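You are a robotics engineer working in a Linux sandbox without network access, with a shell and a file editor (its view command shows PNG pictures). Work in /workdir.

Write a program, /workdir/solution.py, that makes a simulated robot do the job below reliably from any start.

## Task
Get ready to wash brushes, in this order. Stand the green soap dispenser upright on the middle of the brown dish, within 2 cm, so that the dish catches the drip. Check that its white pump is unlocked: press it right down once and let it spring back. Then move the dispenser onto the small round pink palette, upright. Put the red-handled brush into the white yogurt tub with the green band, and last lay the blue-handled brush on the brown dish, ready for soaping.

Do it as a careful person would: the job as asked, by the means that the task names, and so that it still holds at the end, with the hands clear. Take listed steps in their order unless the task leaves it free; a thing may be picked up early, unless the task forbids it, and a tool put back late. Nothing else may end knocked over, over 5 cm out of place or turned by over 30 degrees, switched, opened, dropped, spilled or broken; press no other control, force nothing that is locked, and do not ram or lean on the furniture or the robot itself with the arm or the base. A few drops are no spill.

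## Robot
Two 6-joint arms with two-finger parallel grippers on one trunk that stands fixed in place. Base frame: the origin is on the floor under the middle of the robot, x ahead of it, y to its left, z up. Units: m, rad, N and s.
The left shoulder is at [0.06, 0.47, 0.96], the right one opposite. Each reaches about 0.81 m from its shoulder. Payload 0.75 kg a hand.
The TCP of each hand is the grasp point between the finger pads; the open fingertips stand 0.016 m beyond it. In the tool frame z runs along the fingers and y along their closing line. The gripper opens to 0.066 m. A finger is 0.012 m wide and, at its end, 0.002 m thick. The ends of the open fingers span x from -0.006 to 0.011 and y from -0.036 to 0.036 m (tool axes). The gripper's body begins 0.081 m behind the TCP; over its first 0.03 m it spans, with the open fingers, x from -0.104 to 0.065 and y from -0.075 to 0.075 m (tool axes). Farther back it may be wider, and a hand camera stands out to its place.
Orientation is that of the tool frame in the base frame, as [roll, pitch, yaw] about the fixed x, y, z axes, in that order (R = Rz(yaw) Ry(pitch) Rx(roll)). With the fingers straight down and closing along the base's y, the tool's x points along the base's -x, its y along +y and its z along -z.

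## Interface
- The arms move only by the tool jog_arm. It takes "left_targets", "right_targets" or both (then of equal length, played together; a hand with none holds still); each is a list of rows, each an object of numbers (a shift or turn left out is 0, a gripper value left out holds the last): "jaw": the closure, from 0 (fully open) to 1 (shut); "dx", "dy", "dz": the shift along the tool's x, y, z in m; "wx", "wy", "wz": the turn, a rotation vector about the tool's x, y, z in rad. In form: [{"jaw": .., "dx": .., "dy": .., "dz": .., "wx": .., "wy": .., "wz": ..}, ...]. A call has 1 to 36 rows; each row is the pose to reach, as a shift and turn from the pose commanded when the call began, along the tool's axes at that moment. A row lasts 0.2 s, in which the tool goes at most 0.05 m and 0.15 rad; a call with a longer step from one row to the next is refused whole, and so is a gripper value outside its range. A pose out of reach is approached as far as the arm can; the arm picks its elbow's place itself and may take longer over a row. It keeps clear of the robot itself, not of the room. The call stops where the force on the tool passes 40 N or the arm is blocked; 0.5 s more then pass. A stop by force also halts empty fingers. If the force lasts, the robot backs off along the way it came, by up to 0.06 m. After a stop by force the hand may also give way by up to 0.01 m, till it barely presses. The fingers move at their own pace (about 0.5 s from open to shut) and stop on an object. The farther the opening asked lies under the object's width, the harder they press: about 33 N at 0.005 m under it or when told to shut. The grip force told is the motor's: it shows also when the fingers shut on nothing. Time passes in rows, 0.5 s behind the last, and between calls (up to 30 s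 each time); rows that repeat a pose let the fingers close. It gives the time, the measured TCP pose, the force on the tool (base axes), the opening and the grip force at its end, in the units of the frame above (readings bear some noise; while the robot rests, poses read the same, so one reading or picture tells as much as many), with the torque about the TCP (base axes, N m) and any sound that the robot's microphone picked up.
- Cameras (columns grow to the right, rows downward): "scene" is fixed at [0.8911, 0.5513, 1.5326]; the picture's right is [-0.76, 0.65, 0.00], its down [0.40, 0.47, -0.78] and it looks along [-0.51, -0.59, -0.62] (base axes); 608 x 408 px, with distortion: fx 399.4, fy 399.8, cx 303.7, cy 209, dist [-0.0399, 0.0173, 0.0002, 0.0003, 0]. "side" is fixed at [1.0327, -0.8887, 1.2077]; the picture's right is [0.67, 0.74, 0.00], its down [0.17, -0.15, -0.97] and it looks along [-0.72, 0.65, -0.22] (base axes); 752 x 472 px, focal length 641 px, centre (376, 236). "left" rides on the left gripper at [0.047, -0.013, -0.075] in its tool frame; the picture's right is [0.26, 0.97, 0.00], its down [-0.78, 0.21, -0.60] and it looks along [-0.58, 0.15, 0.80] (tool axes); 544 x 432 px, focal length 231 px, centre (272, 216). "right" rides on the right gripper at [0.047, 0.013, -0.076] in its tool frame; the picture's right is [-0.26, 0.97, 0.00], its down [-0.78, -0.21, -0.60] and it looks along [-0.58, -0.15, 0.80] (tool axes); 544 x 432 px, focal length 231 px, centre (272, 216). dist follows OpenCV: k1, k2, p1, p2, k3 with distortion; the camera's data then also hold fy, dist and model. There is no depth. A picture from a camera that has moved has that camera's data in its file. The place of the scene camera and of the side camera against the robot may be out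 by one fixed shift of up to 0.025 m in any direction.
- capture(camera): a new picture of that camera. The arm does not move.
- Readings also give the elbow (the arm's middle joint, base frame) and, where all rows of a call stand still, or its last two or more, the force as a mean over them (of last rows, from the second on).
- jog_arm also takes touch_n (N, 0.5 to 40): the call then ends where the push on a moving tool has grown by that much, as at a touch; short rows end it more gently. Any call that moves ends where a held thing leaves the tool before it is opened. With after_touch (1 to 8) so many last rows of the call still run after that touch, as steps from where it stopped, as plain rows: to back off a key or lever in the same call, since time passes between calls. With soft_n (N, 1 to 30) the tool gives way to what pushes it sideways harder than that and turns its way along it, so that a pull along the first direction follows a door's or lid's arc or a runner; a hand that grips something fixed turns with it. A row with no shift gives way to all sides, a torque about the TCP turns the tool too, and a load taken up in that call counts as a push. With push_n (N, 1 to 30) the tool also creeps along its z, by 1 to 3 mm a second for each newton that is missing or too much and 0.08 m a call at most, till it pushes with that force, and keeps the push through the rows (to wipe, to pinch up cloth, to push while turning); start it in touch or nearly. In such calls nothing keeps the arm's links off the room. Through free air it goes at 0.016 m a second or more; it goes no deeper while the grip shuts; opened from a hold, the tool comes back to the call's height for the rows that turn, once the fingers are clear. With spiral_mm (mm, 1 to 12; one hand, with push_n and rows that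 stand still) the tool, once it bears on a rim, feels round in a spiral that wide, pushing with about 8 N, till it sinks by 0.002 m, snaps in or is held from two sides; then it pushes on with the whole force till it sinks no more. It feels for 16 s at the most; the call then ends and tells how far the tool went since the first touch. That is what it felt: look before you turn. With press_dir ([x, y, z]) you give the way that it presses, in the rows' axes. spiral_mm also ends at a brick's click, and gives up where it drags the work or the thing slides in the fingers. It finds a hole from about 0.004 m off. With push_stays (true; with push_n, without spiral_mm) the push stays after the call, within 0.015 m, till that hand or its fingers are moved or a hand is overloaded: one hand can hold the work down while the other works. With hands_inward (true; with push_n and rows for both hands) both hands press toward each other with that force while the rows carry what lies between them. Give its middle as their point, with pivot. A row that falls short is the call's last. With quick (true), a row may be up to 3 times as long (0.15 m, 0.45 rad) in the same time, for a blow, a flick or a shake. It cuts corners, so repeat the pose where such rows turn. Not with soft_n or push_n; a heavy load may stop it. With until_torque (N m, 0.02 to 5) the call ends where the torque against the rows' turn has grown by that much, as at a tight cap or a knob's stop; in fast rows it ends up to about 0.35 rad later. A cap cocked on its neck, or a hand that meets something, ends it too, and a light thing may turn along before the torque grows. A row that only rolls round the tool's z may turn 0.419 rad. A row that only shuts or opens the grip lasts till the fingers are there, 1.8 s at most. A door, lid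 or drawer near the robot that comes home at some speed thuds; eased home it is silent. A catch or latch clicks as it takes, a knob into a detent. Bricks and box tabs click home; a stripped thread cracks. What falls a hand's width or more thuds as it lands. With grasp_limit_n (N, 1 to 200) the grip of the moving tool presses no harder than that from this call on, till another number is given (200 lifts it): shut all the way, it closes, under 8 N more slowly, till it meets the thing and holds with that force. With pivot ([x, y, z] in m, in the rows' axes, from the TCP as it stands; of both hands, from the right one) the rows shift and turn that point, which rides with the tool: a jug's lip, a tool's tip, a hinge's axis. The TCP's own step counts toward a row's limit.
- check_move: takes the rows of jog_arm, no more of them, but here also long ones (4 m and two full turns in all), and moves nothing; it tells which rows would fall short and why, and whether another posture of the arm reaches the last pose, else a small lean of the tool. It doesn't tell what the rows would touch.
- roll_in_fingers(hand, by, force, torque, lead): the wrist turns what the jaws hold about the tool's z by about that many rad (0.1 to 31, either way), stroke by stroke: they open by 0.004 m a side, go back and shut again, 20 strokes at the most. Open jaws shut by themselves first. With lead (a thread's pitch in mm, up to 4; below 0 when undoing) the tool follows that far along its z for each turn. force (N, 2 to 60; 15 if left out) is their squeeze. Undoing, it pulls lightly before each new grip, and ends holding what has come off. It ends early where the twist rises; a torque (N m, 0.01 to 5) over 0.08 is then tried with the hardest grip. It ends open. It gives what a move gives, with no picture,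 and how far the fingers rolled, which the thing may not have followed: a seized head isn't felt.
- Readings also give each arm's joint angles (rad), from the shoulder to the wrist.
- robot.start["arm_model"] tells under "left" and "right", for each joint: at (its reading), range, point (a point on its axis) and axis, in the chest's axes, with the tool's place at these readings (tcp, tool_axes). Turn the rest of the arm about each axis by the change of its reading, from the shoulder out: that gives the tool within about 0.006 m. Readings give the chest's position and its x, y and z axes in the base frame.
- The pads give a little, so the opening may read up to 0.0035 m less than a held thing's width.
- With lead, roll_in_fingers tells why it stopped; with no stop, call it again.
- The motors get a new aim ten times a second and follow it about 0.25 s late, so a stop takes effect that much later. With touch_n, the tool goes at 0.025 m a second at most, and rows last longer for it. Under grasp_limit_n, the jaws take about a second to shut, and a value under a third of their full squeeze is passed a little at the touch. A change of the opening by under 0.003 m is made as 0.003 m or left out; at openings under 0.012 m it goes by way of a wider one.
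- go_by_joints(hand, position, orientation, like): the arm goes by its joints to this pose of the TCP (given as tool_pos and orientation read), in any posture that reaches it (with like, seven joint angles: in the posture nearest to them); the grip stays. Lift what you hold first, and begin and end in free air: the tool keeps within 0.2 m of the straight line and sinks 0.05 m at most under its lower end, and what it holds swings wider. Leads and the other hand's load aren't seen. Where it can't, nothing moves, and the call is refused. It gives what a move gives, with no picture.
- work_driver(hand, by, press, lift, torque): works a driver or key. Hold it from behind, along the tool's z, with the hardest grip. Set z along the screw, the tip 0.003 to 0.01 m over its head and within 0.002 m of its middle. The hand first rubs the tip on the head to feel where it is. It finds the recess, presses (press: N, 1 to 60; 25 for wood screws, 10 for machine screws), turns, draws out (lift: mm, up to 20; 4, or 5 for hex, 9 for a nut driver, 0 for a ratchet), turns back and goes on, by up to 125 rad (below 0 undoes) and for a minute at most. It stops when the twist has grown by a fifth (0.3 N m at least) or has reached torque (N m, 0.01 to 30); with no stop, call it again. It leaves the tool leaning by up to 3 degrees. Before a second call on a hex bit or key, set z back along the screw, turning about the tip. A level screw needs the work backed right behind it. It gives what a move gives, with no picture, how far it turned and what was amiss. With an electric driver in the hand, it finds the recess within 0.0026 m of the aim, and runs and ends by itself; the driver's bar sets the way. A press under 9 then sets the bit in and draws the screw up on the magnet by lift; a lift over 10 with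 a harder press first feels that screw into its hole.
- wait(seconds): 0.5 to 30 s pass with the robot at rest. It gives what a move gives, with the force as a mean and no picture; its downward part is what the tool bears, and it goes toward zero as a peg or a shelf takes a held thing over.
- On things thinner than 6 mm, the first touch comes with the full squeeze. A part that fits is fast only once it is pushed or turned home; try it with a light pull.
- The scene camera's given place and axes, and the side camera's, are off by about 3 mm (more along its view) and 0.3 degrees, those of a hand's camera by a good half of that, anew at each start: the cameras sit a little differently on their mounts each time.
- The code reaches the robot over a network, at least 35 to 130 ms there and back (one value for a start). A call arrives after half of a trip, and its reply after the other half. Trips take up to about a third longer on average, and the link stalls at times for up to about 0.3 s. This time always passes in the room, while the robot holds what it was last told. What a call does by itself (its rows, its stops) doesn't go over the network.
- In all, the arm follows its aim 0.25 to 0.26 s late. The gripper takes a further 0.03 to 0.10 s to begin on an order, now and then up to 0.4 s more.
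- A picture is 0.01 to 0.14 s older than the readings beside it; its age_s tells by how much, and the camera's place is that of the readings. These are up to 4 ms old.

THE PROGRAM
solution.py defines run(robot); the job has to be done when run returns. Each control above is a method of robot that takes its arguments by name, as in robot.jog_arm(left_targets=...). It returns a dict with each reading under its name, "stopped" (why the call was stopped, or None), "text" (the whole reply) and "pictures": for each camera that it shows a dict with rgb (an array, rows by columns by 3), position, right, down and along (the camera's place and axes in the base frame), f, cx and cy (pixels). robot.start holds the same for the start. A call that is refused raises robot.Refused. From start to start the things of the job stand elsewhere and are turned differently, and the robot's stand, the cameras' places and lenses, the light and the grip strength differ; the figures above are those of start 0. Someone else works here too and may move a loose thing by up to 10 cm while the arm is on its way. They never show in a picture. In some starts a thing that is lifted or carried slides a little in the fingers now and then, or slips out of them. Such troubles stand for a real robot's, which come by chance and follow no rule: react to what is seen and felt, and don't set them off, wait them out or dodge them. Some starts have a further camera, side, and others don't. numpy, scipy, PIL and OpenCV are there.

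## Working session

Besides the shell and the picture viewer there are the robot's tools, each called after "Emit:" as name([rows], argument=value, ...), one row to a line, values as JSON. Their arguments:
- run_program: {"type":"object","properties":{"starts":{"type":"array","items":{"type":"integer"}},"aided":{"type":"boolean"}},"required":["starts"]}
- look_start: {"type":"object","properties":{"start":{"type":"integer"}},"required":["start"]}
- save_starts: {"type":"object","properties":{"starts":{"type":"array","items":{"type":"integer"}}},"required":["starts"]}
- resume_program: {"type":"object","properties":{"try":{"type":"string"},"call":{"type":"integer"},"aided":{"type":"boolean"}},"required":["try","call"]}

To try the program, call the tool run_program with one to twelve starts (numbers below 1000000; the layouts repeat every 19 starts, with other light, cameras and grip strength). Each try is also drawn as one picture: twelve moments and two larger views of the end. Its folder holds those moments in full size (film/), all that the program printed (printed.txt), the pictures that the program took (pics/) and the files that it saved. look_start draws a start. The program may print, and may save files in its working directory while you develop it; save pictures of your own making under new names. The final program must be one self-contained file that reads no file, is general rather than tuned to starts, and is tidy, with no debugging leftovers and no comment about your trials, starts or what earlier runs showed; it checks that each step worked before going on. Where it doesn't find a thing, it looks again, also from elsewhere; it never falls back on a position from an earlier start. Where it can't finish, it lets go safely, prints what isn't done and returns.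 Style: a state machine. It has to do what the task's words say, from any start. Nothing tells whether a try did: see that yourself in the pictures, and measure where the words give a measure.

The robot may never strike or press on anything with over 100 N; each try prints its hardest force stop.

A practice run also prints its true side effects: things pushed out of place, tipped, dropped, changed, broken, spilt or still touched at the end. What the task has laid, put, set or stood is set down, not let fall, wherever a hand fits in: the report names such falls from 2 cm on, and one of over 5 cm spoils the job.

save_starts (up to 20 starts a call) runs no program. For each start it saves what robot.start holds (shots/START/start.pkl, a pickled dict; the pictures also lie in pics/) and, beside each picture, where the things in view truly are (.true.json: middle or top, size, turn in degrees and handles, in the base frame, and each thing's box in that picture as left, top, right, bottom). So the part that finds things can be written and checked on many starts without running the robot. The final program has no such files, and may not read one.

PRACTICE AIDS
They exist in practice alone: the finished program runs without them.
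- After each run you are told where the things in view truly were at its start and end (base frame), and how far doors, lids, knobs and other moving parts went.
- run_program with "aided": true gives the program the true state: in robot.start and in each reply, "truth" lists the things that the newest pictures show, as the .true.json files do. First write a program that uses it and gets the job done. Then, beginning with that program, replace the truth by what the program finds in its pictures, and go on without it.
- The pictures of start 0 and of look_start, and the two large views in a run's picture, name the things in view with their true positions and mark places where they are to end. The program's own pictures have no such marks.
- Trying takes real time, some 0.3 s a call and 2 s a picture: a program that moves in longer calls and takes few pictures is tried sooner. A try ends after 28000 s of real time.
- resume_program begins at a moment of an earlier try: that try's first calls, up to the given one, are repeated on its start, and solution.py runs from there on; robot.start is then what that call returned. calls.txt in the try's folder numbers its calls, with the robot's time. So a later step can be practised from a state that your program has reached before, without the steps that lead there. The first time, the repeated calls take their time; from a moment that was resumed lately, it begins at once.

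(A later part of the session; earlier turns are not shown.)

```bash
cd /workdir/dev; sed -n 260,500p parts/p4*
```

```text
    def adopt(self, fit):
        self.seen = fit.grade >= self.GOOD_GRADE
        if self.seen:
            self.frame = fit.frame

    def find(self, views, within=0.13):
        """Look for the thing where it was; if that place is in sight and the thing is not surely there, round about."""
        fit, in_sight = Fit(None, 0), True
        if self.frame is not None:
            fit = self.fit_resting(self.frame, views)
            if self.has_left(fit.frame):
                fit = fit if fit.grade >= self.SURE_GRADE else Fit(None, 0)
            elif fit.grade < self.SHARP_GRADE:
                fit = Fit(self.frame, fit.grade)
            in_sight = self.sightings(self.frame, views) > 0.5
        if fit.grade < self.SURE_GRADE and (in_sight or not self.seen):
            other = self.search(views, within)
            if other.grade >= self.SURE_GRADE:
                fit = prefer(fit, other)
        self.adopt(fit)


# The tool's pose in the frame of the thing. A makeshift grasp is used only where no other will do.
Grasp = collections.namedtuple('Grasp', 'tool cost makeshift')


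class Load(Thing):
    """A thing that gets carried."""

    SHARP_GRADE = Thing.GOOD_GRADE
    width, opening, weight = 0.0, OPENING, 0.0      # at the grasp; of the fingers before it; in N
    droop = 0.0                                     # how far it turns in the fingers when lifted on its side
    stretch = 1.0                                   # how far it is carried across between two checks of the hold
    grasps = ()

    def width_at(self, point):
        return self.width

    def fills(self, arm):
        """Whether the fingers have stopped at a width that the thing has where they are."""
        return self.width - 0.006 < arm.width < self.width_at(apply(inverse(self.frame), arm.tool[:3, 3])) + 0.004

    def bed_on(self, base):
        return base.FLOOR

    def bed(self, spots):
        bases = [other for other in self.others if not isinstance(other, Load) and other.frame is not None]
        return super().bed(spots) + sum(self.bed_on(base) * (norm(spots - base.place[:2]) < 0.04) for base in bases)

    def fit_resting(self, guess, views):
        leaning = self.fit(guess, views, self.LOOSE)
        return prefer(super().fit_resting(leaning.frame, views), leaning)

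    def find_in_hand(self, views, tool):
        """Look for the thing between the fingers, where it may have slid or swung."""
        fit_held = functools.partial(self.fit, slack=(0.01, 0.002, 0.01, 0.02, 0.15, 0.02), about=tool)
        fit = fit_held(self.frame, views)
        if fit.grade < self.SURE_GRADE:
            hold, slides = inverse(tool) @ self.frame, np.linspace(-0.04, 0.04, 11)
            frames = [tool @ pose(rot_y(swing), (x, 0, z)) @ hold
                      for swing in np.linspace(-1.2, 1.2, 31) for x in slides for z in slides]
            fit = prefer(fit, self.best_fit(np.array(frames), views, fit_held), 0.14)
        self.adopt(fit)


class Dish(Thing):
    name = 'brown dish'
    SURE_GRADE = 0.9
    FLOOR, RIM = 0.007, 0.026
    SHADES = ('brown', 'umber')
    parts = [(rings((.0235, .0647)), SHADES)]
    probes = [(rings((.023, .054), (.023, .035), count=14), SHADES, 0.85),
              (rings((.02, .085), count=16), SHADES, -0.7), (rings((.02, .085), count=16), ('wood',), 0.25)]
    solids = [(0, 0, .065, 0, RIM)]
    hollow = (.052, .016)


class Palette(Thing):
    name = 'pink palette'
    FLOOR = RIM = 0.012
    parts = [(rings((0, .043), (.0115, .05)), ('pink',))]
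    probes = [(rings((.01, .044), (.01, .03), count=12), ('pink',), 1), (rings((.01, .065), count=12), ('pink',), -1)]
    solids = [(0, 0, .05, 0, RIM)]


class Tub(Thing):
    name = 'yogurt tub'
    GOOD_GRADE = 0.55
    FLOOR, RIM = 0.004, 0.128
    parts = [(rings((.004, .0445), (.022, .0458)), ('olive',)), (rings((.121, .056), (.127, .056)), ('white',)),
             (rings((.024, .049), (.118, .052)), ())]
    probes = [(rings((RIM, .047), (RIM, .03), count=12), ('grey',), 0.7),
              (rings((RIM, .072), count=16), ('grey',), -0.3),
              (rings((.08, .02), count=6), ('green',), -0.7), (rings((.013, .045), count=24), ('olive',), 1.4, 0.45)]
    solids = [(0, 0, .056, 0, RIM)]
    hollow = (.046, FLOOR)
    wall = (.054, RIM)


class Dispenser(Load):
    """Its frame stands on the middle of its base, with x along the spout."""

    name = 'soap dispenser'
    COLLAR, TOP, STROKE = 0.1247, 0.165, 0.013
    width, opening, weight = 0.031, OPENING, 3.0
    droop, stretch = 0.5, 0.025
    parts = [(np.vstack([rings((0, .0335, .0205), (.001, .0355, .0225), (.006, .0378, .0246), (.02, .0385, .0253),
                               (.0703, .038, .0249), (.0803, .0358, .0226), power=2.7),
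                         rings((.0903, .0283, .0186), power=2.35), rings((.1003, .0186, .0155), (.108, .012))]),
              ('green', 'white')),
             (rings((.105, .012), (.1176, .012), count=24), ('green',)),
             (rings((.1176, width / 2), (.1318, width / 2), count=24), ('white',)),
             (np.array([(x, side * y, z) for z in (.1553, .1633) for side in (1, -1)
                        for x, y in ((-.011, .0065), (-.007, .011), (.0075, .011), (.038, .0045))]), ('white',))]
    probes = [(rings((.08, .028, .016), (.095, .014, .01), count=8), ('green',), 0.55),
              (rings((.015, .03, .017), (.045, .03, .017), count=8), ('green', 'white'), 0.25),
              (np.array([(0, 0, COLLAR), (0, 0, .16), (.015, 0, .16), (.03, 0, .16)]), ('white',), 0.25),
              (np.array([(-.022, 0, .16), (-.032, 0, .16)]), ('white',), -0.06),
              (rings((.07, .055, .043), count=12), ('green',), -0.15)]
    solids = [(0, .014, .025, 0, .085), (0, .01, .019, .085, .1), (0, 0, .016, .1, .135), (.015, .015, .01, .153, TOP)]
    wall = (.035, .1)
    rests = [np.eye(4)] + [pose(rot_x(side * np.pi / 2), (0, 0, .025)) for side in (1, -1)]
    turns = 24

    def fit_resting(self, guess, views):
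        """One that lies may lie on anything. To a single camera, it looks much like one that stands nearer."""
        fit = super().fit_resting(guess, views)
        if fit.frame[2, 2] > 0.7:
            return fit
        frame, grade = self.fit(fit.frame, views, self.LOOSE)
        return Fit(frame, grade - 0.3 * (self.sightings(frame, views) < 1.5))

    def pump_is_up(self, views):
        halfway = self.frame @ pose(place=-self.STROKE / 2 * UP)
        head, _ = self.fit_outline(self.parts[-1:], halfway, views, (0.001, 0.001, 0.01, 0.005, 0.005, 0.1))
        return head[2, 3] > halfway[2, 3] - 0.001

    def grasps(self):
        """By the collar, from every side on which the fingers miss the spout. Level fingers pass under it.

        Best are fingers in line with the spout: should the bottle slide, they stand on the sides that it topples to.
        For one that has fallen over, the hand may also point toward the head, be rolled over or stay back a little.
        """
        fans = (0, 150, 1), (10, 105, 0), (20, 90, 0), (30, 75, 0), (42, 60, 0), (-12, 150, 1)
        sides = [(pitch, yaw, cost) for pitch, widest, cost in fans
                 for yaw in [*range(-widest, widest + 1, 15), 160, 170, 180, 190, 200]]
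        sides += [(pitch, side * yaw, 1) for pitch in (-24, -36) for yaw in (70, 90, 110) for side in (1, -1)]
        found = []
        for (pitch, yaw, cost), (roll, back) in itertools.product(sides, ((0, 0), (np.pi, 0), (0, 0.008))):
            tool = pose(pointing(yaw * DEG, pitch * DEG, roll), self.COLLAR * UP) @ pose(place=-back * UP)
            cost += abs(pitch - 20) / 50 + 4 * ramp(abs(np.sin(yaw * DEG)), 0.2, 0.8) + 200 * back
            found.append(Grasp(tool, cost, pitch < 0 or roll > 0 or back > 0))
        return found


class Brush(Load):
    """Its frame lies at its middle, with x toward the bristles."""

    SURE_GRADE = 0.88
    HALF, RADIUS = 0.1, 0.006
    FERRULE, FERRULE_WIDTH = 0.042, 0.023           # from this x on, the fingers meet the ferrule
    width, opening, weight = 0.013, 0.036, 0.0
    solids = [(-.025, .069, .007, -RADIUS, RADIUS), (.075, .013, .013, -RADIUS, RADIUS)]
    rests = [pose(place=(0, 0, RADIUS))]
    leanings = [pose(rot_y(side * 10 * DEG), (0, 0, .023)) for side in (1, -1)]
    turns = 72

    def __init__(self, others, colour):
        def line(start, end, count, y=0.0):
            return np.linspace((start, y, 0), (end, y, 0), count)

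        super().__init__(others)
        self.name, self.colour = f'{colour} brush', colour
        self.parts = [(rod(*np.linspace((-self.HALF, .0057, .005), (.05, .0073, .0057), 6), power=2.6), (colour,)),
                      (rod((.05, .011, .004), (.071, .0118, .0038), power=8), ('white',))]
        self.probes = [(line(-.092, .042, 12), (colour,), 0.8), (line(.057, .065, 2), ('white',), 0.25),
                       (np.vstack([line(-.09, .04, 6, y) for y in (-.017, .017)]), (colour,), -0.4),
                       (line(.06, .095, 4), (colour,), -0.5), (line(-.13, -.112, 2), (colour,), -0.15)]

    def aspect(self, frames, view):
        """Seen end on, the brush hides itself."""
        sights = frames[:, :3, 3] - view.frame[:3, 3]
        return ramp(norm(np.cross(sights, frames[:, :3, 0])) / norm(sights), 0.15, 0.35)

    def width_at(self, point):
        return self.FERRULE_WIDTH if point[0] > self.FERRULE else self.width

    def bed_on(self, base):
        return base.RIM

    def map_decoys(self, views):
        """Note where else the handle's colour shows, as on a strip of tape."""
        sights = [self.visible(CELLS, view) for view in views]
        votes = sum((view.match(self.colour, pixels) - 0.4) * visible for view, (pixels, visible) in zip(views, sights))
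        self.decoys |= ndimage.binary_dilation((votes > 0) & (self.distance(CELLS) > 0.015))

    def fit_resting(self, guess, views):
        """A handle that lies all along in front of decoys is doubted."""
        frame, grade = super().fit_resting(guess, views)
        handle, masked, seen = apply(frame, self.probes[0][0])[None], 0.0, 1e-6
        for view in views:
            pixels, visible = self.visible(handle, view)
            masked += (look_up(self.decoys, view.at_height(view.rays(pixels), TABLE_Z)) * visible).sum()
            seen += visible.sum()
        return Fit(frame, grade - 0.3 * ramp(masked / seen, 0.6, 0.9))

    def grasps(self):
        """Across the handle or, at need, the ferrule: from above, leaning along the brush.

        The fingertips end just short of its under side, or beyond it where there is room.
        """
        found = []
        for x, yaw, pitch, depth in itertools.product((-.087, -.07, -.035, -.015, 0, .025, .061), (0, np.pi),
                                                      (46, 56, 66, 78, 90, 102), (0.005, 0.012)):
            axes = pointing(yaw, pitch * DEG)
            lowest = min(axes[2] @ (corner, 0, FINGERTIP[2]) for corner in FINGER_END)
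            found.append(Grasp(pose(axes, (x, 0, 0) - (depth + lowest) / axes[2, 2] * axes[:, 2]),
                               150 * x ** 2 + ((pitch - 88) / 35) ** 2 - 100 * depth, x > self.FERRULE or pitch < 50))
        return found
```

```bash
cd /workdir/dev; cat parts/p5*
```

```text
# ---------------------------------------------------------------- planning

class Room:
    """What the arms have to keep clear of: the table, the things of the job and whatever else stands there."""

    LEVELS = 25                 # the height of the tallest clutter, in cells

    def __init__(self, things):
        self.things = things
        self.table = np.zeros(CELLS.shape[:2], bool)
        self.clutter = np.zeros(self.table.shape + (2 * self.LEVELS,), bool)
        self.clutter_gap = np.ones(self.clutter.shape)

    @staticmethod
    def votes(points, views, mask_of):
        """In how many pictures each point lies within a mask."""
        pixels = [view.project(points) for view in views]
        return np.sum([view.shows(at) & (view.sample(mask_of(view), at) > 0.5) for view, at in zip(views, pixels)], 0)

    def map_clutter(self, views):
        """Find the table's extent, and where something unknown hides it from every camera."""
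        bare = self.votes(CELLS, views, lambda view: view.bare)
        in_sight = self.votes(CELLS, views, lambda view: np.uint8(view.colours['robot'] < 128)) > 1
        self.table = np.outer(np.maximum.accumulate((bare > 1).mean(1) > 0.2), (bare > 0).mean(0) > 0.15)
        inner = ndimage.binary_erosion(self.table, np.ones((5, 13)))
        unknown = np.all([thing.distance(CELLS) > 0.015 for thing in self.things], 0)
        covered = ndimage.binary_opening(inner & in_sight & unknown & (bare == 0), np.ones((3, 3)))
        self.clutter[covered, :self.LEVELS] = True
        self.carve(views)

    def carve(self, views):
        """Space is free from where a camera has seen bare table through it upward."""
        covered = self.clutter.any(-1)
        if covered.any():
            columns = CELLS[covered][:, None] + np.arange(self.LEVELS)[:, None] * CELL * UP
            seen_through = self.votes(columns, views, lambda view: view.bare)
            self.clutter[covered, :self.LEVELS] &= np.cumsum(seen_through, axis=1) == 0
        self.clutter_gap[:] = (ndimage.distance_transform_edt(~self.clutter) - 1.5) * CELL if self.clutter.any() else 1

    def gaps(self, points, ignored=()):
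        """From each point to the nearest thing that stands on the table."""
        known = [thing for thing in self.things if thing not in ignored and thing.frame is not None]
        return np.min([look_up(self.clutter_gap, points)] + [thing.distance(points) for thing in known], 0)

    def clearance(self, spheres, ignored=()):
        """The least free room round each set of spheres. Fingertips may just reach the table."""
        points = spheres[..., :3]
        return (np.minimum(self.gaps(points, ignored), points[..., 2] - TABLE_Z + 0.006) - spheres[..., 3]).min(-1)

    def lift(self, spheres, ignored):
        """How far spheres have to rise to be free."""
        height = 0.0
        while height < 0.5 and (lack := -self.clearance(spheres + (0, 0, height, 0), ignored)) > 0:
            height += max(lack, 0.004) + 1e-4
        return height

    def has_space(self, thing, frame, margin=0.025):
        skin = apply(frame, thing.skin)
        return (look_up(self.table, skin - (0.02, 0, 0)).all() and look_up(thing.decoys, skin).mean() < 0.4
                and self.gaps(skin, [thing]).min() > margin)


Goal = collections.namedtuple('Goal', 'frame cost')
Plan = collections.namedtuple('Plan', 'arm grasp approach carry goal retreat')


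class Planner:
    """Chooses arms, grasps and paths. Paths are arrays of joint readings."""

    # Joint range kept for corrections after a closer look, from the best choice (elbow well bent) to the last resort.
    AMPLE, FAIR, SCANT = np.array([.2, .2, .65, .2, .2, .2]), 0.17, 0.06
    STAND_OFF = 0.07
    # Posts for the idle hand's camera, best first: distance from the target, and turn and pitch in degrees.
    POSTS = [*itertools.product((0.32, 0.4, 0.5), (0, 25, -25, 50, -50), (40, 28, 55)),
             *itertools.product((0.4, 0.5, 0.6), (12, -12, 25, -25), (28, 20))]

    def __init__(self, arms, room):
        self.arms, self.room = arms, room
        self.failed = []                                    # plans whose grasp did not work in the present step

    def clearance(self, arm, path, width, ignored=()):
        """For each posture, the least free room to the table, the things and the other arm."""
        bodies = np.array([arm.kinematics.body(q, width) for q in path])
        other = self.arms[OTHER[arm.hand]].body()
        return np.minimum(self.room.clearance(bodies, ignored), [self.between(body, other) - 0.02 for body in bodies])

    @staticmethod
    def between(spheres, others):
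        return (cdist(spheres[:, :3], others[:, :3]) - spheres[:, 3:] - others[:, 3]).min()

    @staticmethod
    def strain(arm, q):
        return 2 * np.exp(-arm.kinematics.margins(q) / 0.25).sum() + 20 * max(0, 1.1 - q[2]) ** 2

    def doubt(self, arm, grasp):
        return 1.5 * sum(plan.arm is arm and apart(plan.grasp, grasp, 0.05) < 0.02 for plan in self.failed)

    def transit(self, arm, goal):
        """A free path for the empty hand, or None."""
        def raised(q, angle):
            return q - (0, angle, 0, 0, 0, 0)

        start, fallback = arm.q, None
        arches = [[raised(start, a), raised(goal, b)] for a, b in ((.12, .12), (0, .3), (.3, 0), (.3, .3), (.5, .5))]
        for route in [[], *arches, [raised(start, 0.3), arm.rest, raised(goal, 0.3)], [arm.rest]]:
            stops = [start, *route, goal]
            path = np.vstack([np.linspace(a, b, int(np.abs((b - a) * [1, 1, 1, .4, .4, .25]).max() / 0.04) + 2)
                              for a, b in zip(stops, stops[1:])])
            room = self.clearance(arm, path, OPENING)
            way = np.r_[0, np.cumsum(norm(np.diff([arm.kinematics.tool(q)[:3, 3] for q in path], axis=0)))]
            wanted = np.minimum(0.025, np.minimum(room[0] + 0.15 * way, room[-1] + 0.15 * (way[-1] - way)) - 0.004)
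            if (room >= wanted).all():
                return path
            if fallback is None and (room >= np.minimum(wanted, 0.005)).all():
                fallback = path
        return fallback

    def way_out(self, arm, tool, width, thing, reserve):
        """The straight path back from a tool frame at a thing, and its cost; or None."""
        path = arm.kinematics.line(tool, shifted(tool, -self.STAND_OFF * tool[:3, 2]), reserve)
        if path is None or (arm.kinematics.margins(path[0]) < reserve).any():
            return None
        bodies = np.array([arm.kinematics.body(q, width) for q in path])
        if self.room.clearance(bodies, [thing]).min() < (0 if np.any(reserve) else -0.003):
            return None
        room = (self.room.gaps(bodies[..., :3], [thing]) - bodies[..., 3]).min()
        return path, max(self.strain(arm, q) for q in path) + 1.5 * ramp(room, 0.015, 0)

    def carry(self, arm, thing, grasp, start, end, reserve):
        """A low path that takes the held thing from one posture to just above another, and its cost."""
        kinematics, hold = arm.kinematics, inverse(grasp)
        first, last = kinematics.tool(start), kinematics.tool(end)
        skin = apply(hold, thing.skin)
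        spheres = np.vstack([np.c_[skin, 0.012 + 0.05 * norm(skin)], hand_spheres(thing.width) + (0, 0, 0, 0.005)])

        def lift(tool):
            places = apply(tool, spheres[:, :3])
            places[:len(skin), 2] -= thing.droop * norm((tool @ hold)[:2, 2]) * norm(skin)
            return self.room.lift(np.c_[places, spheres[:, 3]], [thing])

        # What lies against something tall is first drawn away from it.
        aside = min([np.zeros(3), *rings((0, 0.03), count=8)],
                    key=lambda shift: lift(shifted(first, shift)) + 2 * norm(shift))
        origin = first[:3, 3] + aside
        across = last[:3, 3] - origin
        shares = np.linspace(0, 1, int(max(norm(across) / 0.02, np.abs(end - start).max() / 0.12)) + 2)
        options = []
        for bow in (0, 0.07, -0.07, 0.15, -0.15):
            tools = []
            for share in shares:
                axes = kinematics.tool(start + share * (end - start))[:3, :3]
                upward = axes @ (first[2, :3] + share * (last[2, :3] - first[2, :3]))
                hinge = np.cross(upward, UP)
                tool = pose(rot_of(hinge / (norm(hinge) + 1e-9) * np.arctan2(norm(hinge), upward[2])) @ axes,
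                            origin + share * across + bow * np.sin(np.pi * share) * rot_z(heading(across))[:, 1])
                tool[2, 3] -= apply(tool, skin)[:, 2].min() - TABLE_Z
                tools.append(shifted(tool, lift(tool) * UP))
            tools = np.array(tools)
            heights = np.array([apply(tool, skin)[:, 2].min() for tool in tools])
            rows_apart = np.abs(np.subtract.outer(range(len(tools)), range(len(tools))))
            tools[:, 2, 3] += (heights - 0.015 * np.maximum(rows_apart - 1, 0)).max(1) - heights
            rise, over = kinematics.line(first, tools[0]), kinematics.track(tools, np.maximum(reserve - 0.08, 0))
            if rise is not None and over is not None and kinematics.line(tools[-1], last) is not None:
                climb = max(0, heights.max() - max(heights[0], heights[-1]) - 0.02)
                cost = 20 * climb + 2 * abs(bow) + max(self.strain(arm, q) for q in over)
                options.append((cost, np.vstack([rise, over])))
                if climb < 0.02:
                    break
        return min(options, key=lambda option: option[0], default=(np.inf, None))

    def pickups(self, thing, frame, reserve, makeshift=False):
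        """The ways to take a thing that lies at a frame, as (cost, arm, grasp, approach)."""
        found, grasps = [], [grasp for grasp in thing.grasps if makeshift or not grasp.makeshift]
        for arm, grasp in itertools.product(self.arms.values(), grasps):
            if way := self.way_out(arm, frame @ grasp.tool, thing.opening, thing, reserve):
                found.append((grasp.cost + way[1] + self.doubt(arm, grasp.tool), arm, grasp.tool, way[0][::-1]))
        return found

    def delivery(self, thing, pickups, goals, reserve):
        """The best plan that joins one of the pickups to one of the goals, or None."""
        options = []
        for (cost, arm, grasp, approach), goal in itertools.product(pickups, goals):
            q = arm.kinematics.joints(goal.frame @ grasp)
            if (arm.kinematics.margins(q) >= reserve).all():
                cost += goal.cost + 0.15 * np.abs(q - approach[-1]).sum()
                options.append((cost + self.strain(arm, q), cost, Plan(arm, grasp, approach, None, goal.frame, None)))
        reachable = []
        for _, cost, plan in sorted(options, key=lambda option: option[0]):
            if way := self.way_out(plan.arm, plan.goal @ plan.grasp, thing.opening, thing, reserve):
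                reachable.append((cost + way[1], plan._replace(retreat=way[0])))
            if len(reachable) == 40:
                break
        complete = []
        for cost, plan in sorted(reachable, key=lambda option: option[0]):
            extra, carry = self.carry(plan.arm, thing, plan.grasp, plan.approach[-1], plan.retreat[0], reserve)
            if carry is not None:
                complete.append((cost + extra, plan._replace(carry=carry)))
            if len(complete) == 12 or extra < 1:
                break
        return min(complete, key=lambda option: option[0], default=(0, None))[1]

    def free_spots(self, thing, near):
        """For each free place on the table, nearest first, the goals that set the thing there, upright or as it is."""
        spots = np.mgrid[0.34:0.7:0.04, -0.4:0.41:0.04, TABLE_Z:TABLE_Z + 1].reshape(3, -1).T
        rests = [thing.rests[0]] + [rest for rest in thing.rests[1:] if rest[2, :3] @ thing.frame[2, :3] > 0.7]
        for spot in spots[np.argsort(norm(spots[:, :2] - near[:2]))]:
            frames = [pose(rot_z(yaw), spot) @ rest for yaw in around(12) for rest in rests]
            if goals := [Goal(frame, 0) for frame in frames if self.room.has_space(thing, frame)]:
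                yield goals

    def stopover(self, thing, pickups, goals, reserve):
        """A plan that sets the thing down where a second grasp, by either hand, can take it to a goal."""
        if not pickups or not any(self.pickups(thing, goal.frame, reserve + 0.03) for goal in goals):
            return None
        for spot in itertools.islice(self.free_spots(thing, np.array([0.42, 0.3 * thing.place[1]])), 30):
            onward = []
            for frame, _ in spot:
                again = self.pickups(thing, frame, reserve + 0.03)
                if len(again) > 2 and self.delivery(thing, again, goals, reserve + 0.03):
                    onward.append(Goal(frame, 5 / len(again)))
            if plan := self.delivery(thing, pickups, onward, reserve):
                return plan
        return None

    def transfer(self, thing, goals):
        """A plan that brings the thing to a goal or on its way there, and whether it goes all the way."""
        choices = (self.AMPLE, False), (self.FAIR, False), (self.FAIR, True), (self.SCANT, True), (0, True)
        for reserve, makeshift in choices:
            pickups = self.pickups(thing, thing.frame, reserve, makeshift)
            if plan := self.delivery(thing, pickups, goals, reserve):
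                return plan, True
            if plan := self.stopover(thing, pickups, goals, reserve):
                return plan, False
        raise Setback(f'no way was found to move the {thing.name}')

    def press(self, dispenser):
        """The best plan that sets shut fingertips on the pump."""
        options = []
        for arm, yaw, pitch in itertools.product(self.arms.values(), around(24), (20, 30, 40, 50)):
            grasp = pose(pointing(yaw, pitch * DEG), dispenser.TOP * UP) @ pose(place=-FINGERTIP)
            pressed = arm.kinematics.joints(shifted(dispenser.frame @ grasp, -0.05 * UP))
            way = self.way_out(arm, shifted(dispenser.frame @ grasp, 0.012 * UP), 0, dispenser, self.SCANT)
            if way and arm.kinematics.margins(pressed).min() > self.SCANT:
                give = np.abs(arm.kinematics.levers(pressed) / arm.STIFFNESS)[3:].sum()
                cramped = ramp(arm.kinematics.margins(np.vstack([pressed, way[0]])).min(), 0.35, 0)
                options.append((way[1] + abs(pitch - 30) / 40 + 300 * give + 5 * cramped + self.doubt(arm, grasp),
                                Plan(arm, grasp, way[0][::-1], way[0][:1], dispenser.frame, way[0])))
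        if not options:
            raise Setback('no way was found to press the pump')
        return min(options, key=lambda option: option[0])[1]

    def lookout(self, plan, target, elsewhere=False):
        """A path for the idle arm to where it sees a point of the other's work without being in its way."""
        arm = self.arms[OTHER[plan.arm.hand]]
        postures = np.vstack([plan.approach, plan.carry, plan.retreat])
        sweep = np.vstack([plan.arm.kinematics.body(q, 0)[-30:] for q in postures[::2]])
        working = plan.arm.kinematics.body(plan.carry[-1], 0)
        facing = heading(target - arm.kinematics.shoulder)
        for distance, turn, pitch in self.POSTS:
            yaw = facing + turn * DEG
            sight = pointing(yaw, pitch * DEG)[:, 2]
            tool = pose(pointing(yaw, (pitch + 18) * DEG), target - distance * sight) @ pose(place=-CAMERA)
            if elsewhere and apart(tool, arm.tool, 0) < 0.1:
                continue
            q = arm.kinematics.joints(tool)
            ray = np.c_[target - np.linspace(0.08, distance, 12)[:, None] * sight, np.full(12, 0.02)]
            if (arm.kinematics.margins(q).min() > self.FAIR and self.clearance(arm, [q], OPENING)[0] > 0.04
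                    and self.between(arm.kinematics.body(q, OPENING), sweep) > 0.07
                    and min(self.between(ray, working), self.room.clearance(ray)) > 0
                    and (path := self.transit(arm, q)) is not None):
                return path
        return self.transit(arm, arm.rest)
```

```bash
cd /workdir/dev; cat parts/p6*
```

```text
# ---------------------------------------------------------------- the steps

class Step:
    """Bring a thing to a base."""

    def __init__(self, words, thing, base):
        self.words, self.thing, self.base = words, thing, base

    def offset(self, point=(0, 0, 0)):
        """How far a point of the thing is from the base's middle, and how high over the table."""
        point = apply(self.thing.frame, point)
        return norm(point[:2] - self.base.place[:2]), point[2] - TABLE_Z

    def over_base(self, height):
        return np.r_[self.base.place[:2], TABLE_Z + height]

    def level_goals(self, height):
        present = heading(self.thing.frame[:, 0])
        return [Goal(pose(rot_z(present + yaw), self.over_base(height)), 0) for yaw in around(24)]

    def find_result(self, views):
        """Find the thing after it has been let go."""
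        self.thing.find(views, 0.25)


class Stand(Step):
    def goals(self):
        return self.level_goals(self.base.FLOOR)

    def holds(self):
        aside, height = self.offset()
        return aside < 0.012 and abs(height - self.base.FLOOR) < 0.008 and self.thing.frame[2, 2] > np.cos(4 * DEG)


class Press(Stand):
    """Press the pump once, while the dispenser stands on its base."""

    pressed = False


class LayAcross(Step):
    def goals(self):
        return self.level_goals(self.base.RIM + Brush.RADIUS - 0.001)

    def holds(self):
        aside, height = self.offset()
        ends = [self.offset((end, 0, 0))[1] for end in (-Brush.HALF, Brush.HALF)]
        return aside < 0.025 and height < self.base.RIM + 0.02 and min(ends) > 0.015


class PutIn(Step):
    def leaning(self, tip, yaw, lean, spin=0.0):
        return pose(rot_z(yaw) @ rot_y(np.pi / 2 - lean) @ rot_x(spin), tip) @ pose(place=(-Brush.HALF, 0, 0))

    def goals(self):
        """Bristles down on the floor, leaning nearly as it will rest against the rim."""
        middle = self.over_base(self.base.FLOOR + 0.006)
        return [Goal(self.leaning(middle + 0.05 * lean * rot_z(yaw)[:, 0], yaw, lean, spin),
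                     cost + 0.5 * abs(np.sin(spin)))
                for lean, cost in ((27 * DEG, 0), (15 * DEG, 1)) for yaw in around(16) for spin in around(8)]

    def holds(self):
        return any(aside < 0.055 and height < 0.065
                   for aside, height in (self.offset((end, 0, 0)) for end in (-Brush.HALF, Brush.HALF)))

    def find_result(self, views):
        tips = self.over_base(self.base.FLOOR) + rings((0, .012), (0, .026), (0, .04), count=12)
        rim = self.over_base(self.base.RIM) + rings((0, .046), count=60)
        frames = [self.leaning(tip, heading(tip - rest), np.arctan2(norm((tip - rest)[:2]), rest[2] - tip[2]))
                  for tip in tips for rest in rim]
        fit_inside = functools.partial(self.thing.fit, slack=(0.005, 0.005, 0.005, 0.06, 0.06, 0.06))
        self.thing.adopt(self.thing.best_fit(np.array(frames), views, fit_inside))
        if not self.thing.seen and (elsewhere := self.thing.search(views, 0.3)).grade >= self.thing.SURE_GRADE:
            self.thing.adopt(elsewhere)


# ---------------------------------------------------------------- the state machine

State = enum.Enum('State', 'CALIBRATE SEARCH CHOOSE TAKE CARRY AIM SET_DOWN PRESS INSPECT CHECK RECOVER GIVE_UP END')


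class Job:
    """Each state is a method of the same name that returns the next state."""

    # Poses from which the left hand looks over the table: x, y, z, and yaw, pitch, roll in degrees.
    SURVEY = [(.45, .30, 1.08, -30, 90, 80), (.47, .18, 1.07, -35, 80, 0), (.38, .25, 1.04, -40, 60, 0)]
    SEARCH = [(.36, .16, 1.08, -10, 90, 0), (.50, .23, 1.07, -20, 75, 0), (.40, .38, 1.06, -60, 75, 0),
              (.33, .18, 1.04, 10, 65, 0)]
    MOST_TRIES = 16
    MOST_CHECKS = 3

    def __init__(self, robot):
        self.link = Link(robot)
        self.arms = {hand: Arm(self.link, hand) for hand in HANDS}
        self.calibration = Calibration({hand: arm.kinematics for hand, arm in self.arms.items()})
        self.things = []
        dispenser, tub, dish, palette = (kind(self.things) for kind in (Dispenser, Tub, Dish, Palette))
        self.brushes = red, blue = Brush(self.things, 'red'), Brush(self.things, 'blue')
        self.things += [dispenser, tub, dish, palette, red, blue]
        self.room = Room(self.things)
        self.planner = Planner(self.arms, self.room)
        self.lasting = [Stand('stand the dispenser on the palette', dispenser, palette),
                        PutIn('put the red brush into the tub', red, tub),
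                        LayAcross('lay the blue brush on the dish', blue, dish)]
        self.to_do = [Stand('stand the dispenser on the dish', dispenser, dish),
                      Press('press the pump and let it spring back', dispenser, dish), *self.lasting]
        self.tries, self.checks = 0, 0
        self.plan, self.held = None, None
        self.reserve = 0.0                          # joint range asked of the holding arm; grows with each setback
        self.direct = True                          # whether the plan ends on the step's base, not on the table

    @property
    def step(self):
        return self.to_do[0]

    def run(self):
        state = State.CALIBRATE
        while state is not State.END:
            try:
                state = getattr(self, state.name.lower())()
            except (Setback, self.link.robot.Refused) as trouble:
                print(f'Setback: {trouble}.')
                state = State.END if state is State.GIVE_UP else State.RECOVER
        for step in self.to_do:
            print(f'Not done: {step.words}.')

    # ---- seeing and moving

    def view(self, camera, picture=None):
        arm = self.arms.get(camera)
        view = View(camera, picture or self.link.call('capture', camera=camera)['pictures'][camera], arm)
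        self.calibration.place(view, learn=not (self.held and arm is self.plan.arm))
        view.mask_arms([other.body() for other in self.arms.values() if other is not arm])
        return view

    def look(self, *cameras, ignored=None):
        """Take pictures and bring the places of the things up to date."""
        for view in self.calibration.views:
            view.archive()
        views = [self.view(camera) for camera in ('scene', *cameras)]
        finders = {step.thing: step.find_result for step in self.lasting if step not in self.to_do}
        for thing in self.things:
            if thing is not ignored:
                finders.get(thing, thing.find)(views)
        return views

    def go(self, arm, q):
        path = self.planner.transit(arm, q)
        if path is None:
            raise Setback(f'the {arm.hand} arm has no free way')
        arm.follow(path, width=OPENING)

    def overlook(self, x, y, z, yaw, pitch, roll):
        """Bring both hands as far as they get toward mirrored poses over the table, the inner one first."""
        for arm in sorted(self.arms.values(), key=lambda arm: arm.tool[1, 3] * arm.side):
            tool = pose(pointing(arm.side * yaw * DEG, pitch * DEG, arm.side * roll * DEG), (x, arm.side * y, z))
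            with contextlib.suppress(Setback):
                self.go(arm, arm.kinematics.joints(tool))

    def look_around(self):
        """Look from one place over the table after another."""
        for place in self.SEARCH + self.SURVEY:
            self.overlook(*place)
            yield self.look(*HANDS)

    def watch(self, elsewhere=False):
        """Post the idle hand so that it sees the thing come down on the plan's goal."""
        plan, middle = self.plan, self.step.thing.skin.mean(0)
        above = plan.arm.kinematics.tool(plan.carry[-1]) @ inverse(plan.grasp)
        path = self.planner.lookout(plan, (apply(above, middle) + apply(plan.goal, middle)) / 2, elsewhere)
        if path is None:
            raise Setback('the idle arm cannot make way')
        self.arms[OTHER[plan.arm.hand]].follow(path, width=OPENING)

    def draw_near(self, width, *cameras):
        """Go to the start of the planned approach and look. Tells whether the plan is still good."""
        plan, thing, base = self.plan, self.step.thing, self.step.base
        before = thing.frame, base.frame
        self.watch()
        self.go(plan.arm, plan.approach[0])
        self.look(*cameras)
        if not thing.seen:
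            raise Setback(f'the {thing.name} is not in sight')
        blocked = self.planner.clearance(plan.arm, plan.approach, width, [thing]).min() < -0.003
        return not (thing.has_left(before[0]) or base.has_left(before[1]) or blocked)

    def has_moved(self, thing, camera):
        """Take a last look at a thing before the fingers shut or open."""
        expected = thing.frame
        thing.find([self.view('scene'), self.view(camera)])
        if thing.has_left(expected):
            return True
        thing.frame = expected
        return False

    def withdraw(self, arm, width):
        """Open the hand and draw it straight back."""
        arm.load, self.held = 0.0, None
        arm.grip(width)
        back = -self.planner.STAND_OFF * arm.tool[:3, 2]
        for shift in (back, back / 2, 0.04 * UP):
            if arm.kinematics.line(arm.tool, shifted(arm.tool, shift)) is not None:
                return arm.line(shifted(arm.tool, shift), learn=False)

    def replan(self):
        """Plan on from where the held thing is: to its goal, or else to any free place on the table."""
        arm, thing = self.plan.arm, self.held
        holding = [(0, arm, inverse(thing.frame) @ arm.tool, arm.q[None])]
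        if self.direct:
            goals = [Goal(frame, cost + min(2, 5 * norm(gap(frame, self.plan.goal)[3:])))
                     for frame, cost in self.step.goals()]
        else:
            goals = [Goal(self.plan.goal, 0)] if self.room.has_space(thing, self.plan.goal, 0.01) else []
        plan = self.planner.delivery(thing, holding, goals, self.reserve)
        for goals in () if plan else itertools.islice(self.planner.free_spots(thing, thing.place), 30):
            if plan := self.planner.delivery(thing, holding, goals, self.reserve):
                self.direct = False
                break
        if not plan:
            raise Setback(f'no place was found for the {thing.name}')
        self.plan = plan

    def hand_is_empty(self):
        return self.plan.arm.width < 0.004

    def finish_step(self):
        print(f'Done: {self.to_do.pop(0).words}.')
        self.tries, self.planner.failed = 0, []

    # ---- states

    def calibrate(self):
        """Look over the table from several places, and from more until all things are found."""
        views = [self.view(camera, self.link.robot.start['pictures'].get(camera)) for camera in ('scene', *HANDS)]
        for places in (self.SURVEY, *([place] for place in self.SEARCH)):
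            for place in places:
                self.overlook(*place)
                views += [self.view(hand) for hand in HANDS]
            views[0] = self.view('scene')
            for thing in self.things:
                thing.find(views)
            if all(thing.seen for thing in self.things):
                self.room.map_clutter(views)
                for brush in self.brushes:
                    brush.map_decoys(views)
                return State.CHOOSE
        print('Not found:', ', '.join(thing.name for thing in self.things if not thing.seen))
        return State.GIVE_UP

    def search(self):
        """Look from one place after another until the things of the present step are found."""
        step = self.step
        for views in self.look_around():
            self.room.carve(views)
            if not step.thing.seen:
                step.find_result(views)
            for thing in (step.base, step.thing):
                if not thing.seen:
                    thing.find(views, np.inf)
            if step.thing.seen and step.base.seen:
                return State.CHOOSE
        print('Not found:', ', '.join(thing.name for thing in (step.thing, step.base) if not thing.seen))
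        return State.GIVE_UP

    def choose(self):
        """Tick off the present step if it holds, or plan the next move for it."""
        self.plan = None
        if not self.to_do:
            return State.CHECK
        step = self.step
        if step.thing.seen and step.base.seen and step.holds() and not isinstance(step, Press):
            self.finish_step()
            return State.CHOOSE
        self.tries += 1
        if self.tries > self.MOST_TRIES:
            return State.GIVE_UP
        if isinstance(step, Press) and step.pressed:
            return State.INSPECT
        if isinstance(step, Press) and step.holds():
            self.plan = self.planner.press(step.thing)
            return State.PRESS
        self.plan, self.direct = self.planner.transfer(step.thing, step.goals())
        return State.TAKE

    def take(self):
        arm, thing = self.plan.arm, self.step.thing
        if not self.draw_near(thing.opening, arm.hand):
            return State.CHOOSE
        tool = off_table(thing.frame @ self.plan.grasp, thing.opening)
        arm.settle(shifted(tool, -0.018 * tool[:3, 2]), width=thing.opening)
        arm.line(tool, 0.008, learn=False)
        arm.ease_off()
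        if self.has_moved(thing, arm.hand):
            raise Setback(f'the {thing.name} has moved')
        arm.grip(thing.width, squeeze=True)
        if not thing.fills(arm):
            raise Setback(f'the fingers missed the {thing.name}')
        self.held, self.reserve, arm.load = thing, 0.0, thing.weight
        self.plan = self.plan._replace(grasp=inverse(thing.frame) @ arm.tool)
        self.replan()
        return State.CARRY

    def carry(self):
        """Lift, then go across a stretch at a time, but no further once the fingers' opening tells of a slide."""
        arm, path = self.plan.arm, self.plan.carry
        width = arm.width
        across = np.r_[0, np.cumsum(norm(np.diff([arm.kinematics.tool(q)[:2, 3] for q in path], axis=0)))]
        stretches = (across - 0.005) // self.held.stretch
        for stretch in np.unique(stretches):
            arm.follow(path[stretches == stretch], 0.02)
            if abs(arm.width - width) > 0.001:
                break
        return State.AIM

    def aim(self):
        """See how the thing sits in the hand and where its goal is now. What has slid down to rest is taken anew."""
        arm, thing, base = self.plan.arm, self.step.thing, self.step.base
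        if self.hand_is_empty():
            raise Setback(f'the {thing.name} has slipped out')
        thing.frame = expected = arm.tool @ inverse(self.plan.grasp)
        for looks_left in reversed(range(3)):
            thing.find_in_hand(self.look(*HANDS, ignored=thing), arm.tool)
            if thing.seen and (base.seen or not self.direct):
                break
            if looks_left:
                self.watch(elsewhere=True)
        slid = thing.has_left(expected) or not thing.fills(arm)
        if thing.seen and slid and not thing.has_left(thing.at_rest(thing.frame), 0.005):
            self.withdraw(arm, thing.opening)
            return State.CHOOSE
        self.direct &= base.seen
        self.replan()
        above = arm.kinematics.tool(self.plan.carry[-1])
        if apart(arm.tool, above, 0.05) < 0.03 and arm.kinematics.line(arm.tool, above) is not None:
            return State.SET_DOWN
        self.tries += 1
        return State.CARRY if self.tries <= self.MOST_TRIES else State.GIVE_UP

    def set_down(self):
        arm, thing, step = self.plan.arm, self.held, self.step
        tool = off_table(self.plan.goal @ self.plan.grasp, thing.opening)
        arm.settle(arm.kinematics.tool(self.plan.carry[-1]), 0.003)
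        arm.settle(shifted(tool, 0.01 * UP))
        arm.line(tool, 0.005, learn=False)
        arm.load = 0.0
        arm.line(shifted(tool, -0.001 * UP), 0.005, learn=False)
        thing.frame = self.plan.goal
        if self.direct and self.has_moved(step.base, OTHER[arm.hand]):
            arm.load = thing.weight
            raise Setback(f'the {step.base.name} has moved')
        self.withdraw(arm, thing.opening)
        step.find_result(self.look(*HANDS, ignored=thing))
        return State.CHOOSE if thing.seen and (step.base.seen or not self.direct) else State.SEARCH

    def press(self):
        """Lean on the pump harder and harder until it goes no deeper, then let it up."""
        arm, step = self.plan.arm, self.step
        dispenser = step.thing
        if not (self.draw_near(0, *HANDS) and step.holds()):
            return State.CHOOSE
        tool = dispenser.frame @ self.plan.grasp
        arm.settle(shifted(tool, 0.012 * UP), width=0)
        arm.line(tool, 0.005, learn=False)
        depths = [0.0] * 4
        with contextlib.suppress(ForceStop):
            for force in range(4, 35, 2):
                arm.bear_down(shifted(tool, -(depths[-1] + 0.001) * UP), force)
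                depths.append(max(depths[-1], tool[2, 3] - arm.tool[2, 3]))
                bottomed = depths[-1] > 0.7 * dispenser.STROKE and depths[-1] - depths[-5] < 0.001
                if bottomed or depths[-1] > 1.8 * dispenser.STROKE or norm(arm.reading('ft_force')) > 37:
                    break
        step.pressed = 0.7 < depths[-1] / dispenser.STROKE < 1.8
        arm.load /= 2
        arm.line(arm.tool, learn=False)
        arm.load = 0.0
        arm.line(shifted(tool, 0.015 * UP), 0.005, learn=False)
        if not step.pressed:
            raise Setback('the pump was not pressed right down')
        self.withdraw(arm, OPENING)
        return State.INSPECT

    def inspect(self):
        """See that the pump has sprung back."""
        dispenser, self.plan = self.step.thing, None
        for views in itertools.chain([self.look(*HANDS)], self.look_around()):
            if dispenser.seen and dispenser.pump_is_up(views):
                self.finish_step()
                return State.CHOOSE
        if not dispenser.seen:
            return State.SEARCH
        print('The pump has not sprung back.')
        return State.GIVE_UP

    def check(self):
        """With the hands clear, see that everything still holds."""
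        unseen = list(self.lasting)
        for _ in self.look_around():
            unseen = [step for step in unseen if not step.thing.seen]
            if not unseen:
                break
        self.to_do = [step for step in self.lasting if step in unseen or not step.holds()]
        self.checks += 1
        if not self.to_do:
            return State.END
        return State.SEARCH if self.checks < self.MOST_CHECKS else State.GIVE_UP

    def recover(self):
        """Go on with a thing that is still held; otherwise free the hand and look again."""
        self.tries += 1
        if self.held and not self.hand_is_empty():
            self.reserve = min(self.reserve + Planner.SCANT, Planner.FAIR)
            return State.AIM if self.tries <= self.MOST_TRIES else State.GIVE_UP
        plan, self.plan = self.plan, None
        if plan:
            thing = self.step.thing
            if self.held:
                thing.frame, thing.seen = thing.at_rest(plan.arm.tool @ inverse(plan.grasp)), False
            else:
                self.planner.failed.append(plan)
            self.withdraw(plan.arm, thing.opening)
        if self.tries > self.MOST_TRIES or any(thing.frame is None for thing in self.things):
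            return State.GIVE_UP
        return State.SEARCH if self.to_do else State.CHECK

    def give_up(self):
        """Lower what is held until it rests, let go and clear the table."""
        if self.held:
            arm, thing = self.plan.arm, self.held
            skin = apply(arm.tool @ inverse(self.plan.grasp), thing.skin)
            way = 0.0
            while way <= skin[:, 2].min() - TABLE_Z and self.room.gaps(skin - way * UP, [thing]).min() >= 0:
                way += 0.002
            with contextlib.suppress(Setback):
                arm.line(shifted(arm.tool, -way * UP), 0.008, learn=False)
            self.withdraw(arm, thing.opening)
        for arm in self.arms.values():
            self.go(arm, arm.rest)
        return State.END


def run(robot):
    Job(robot).run()
```

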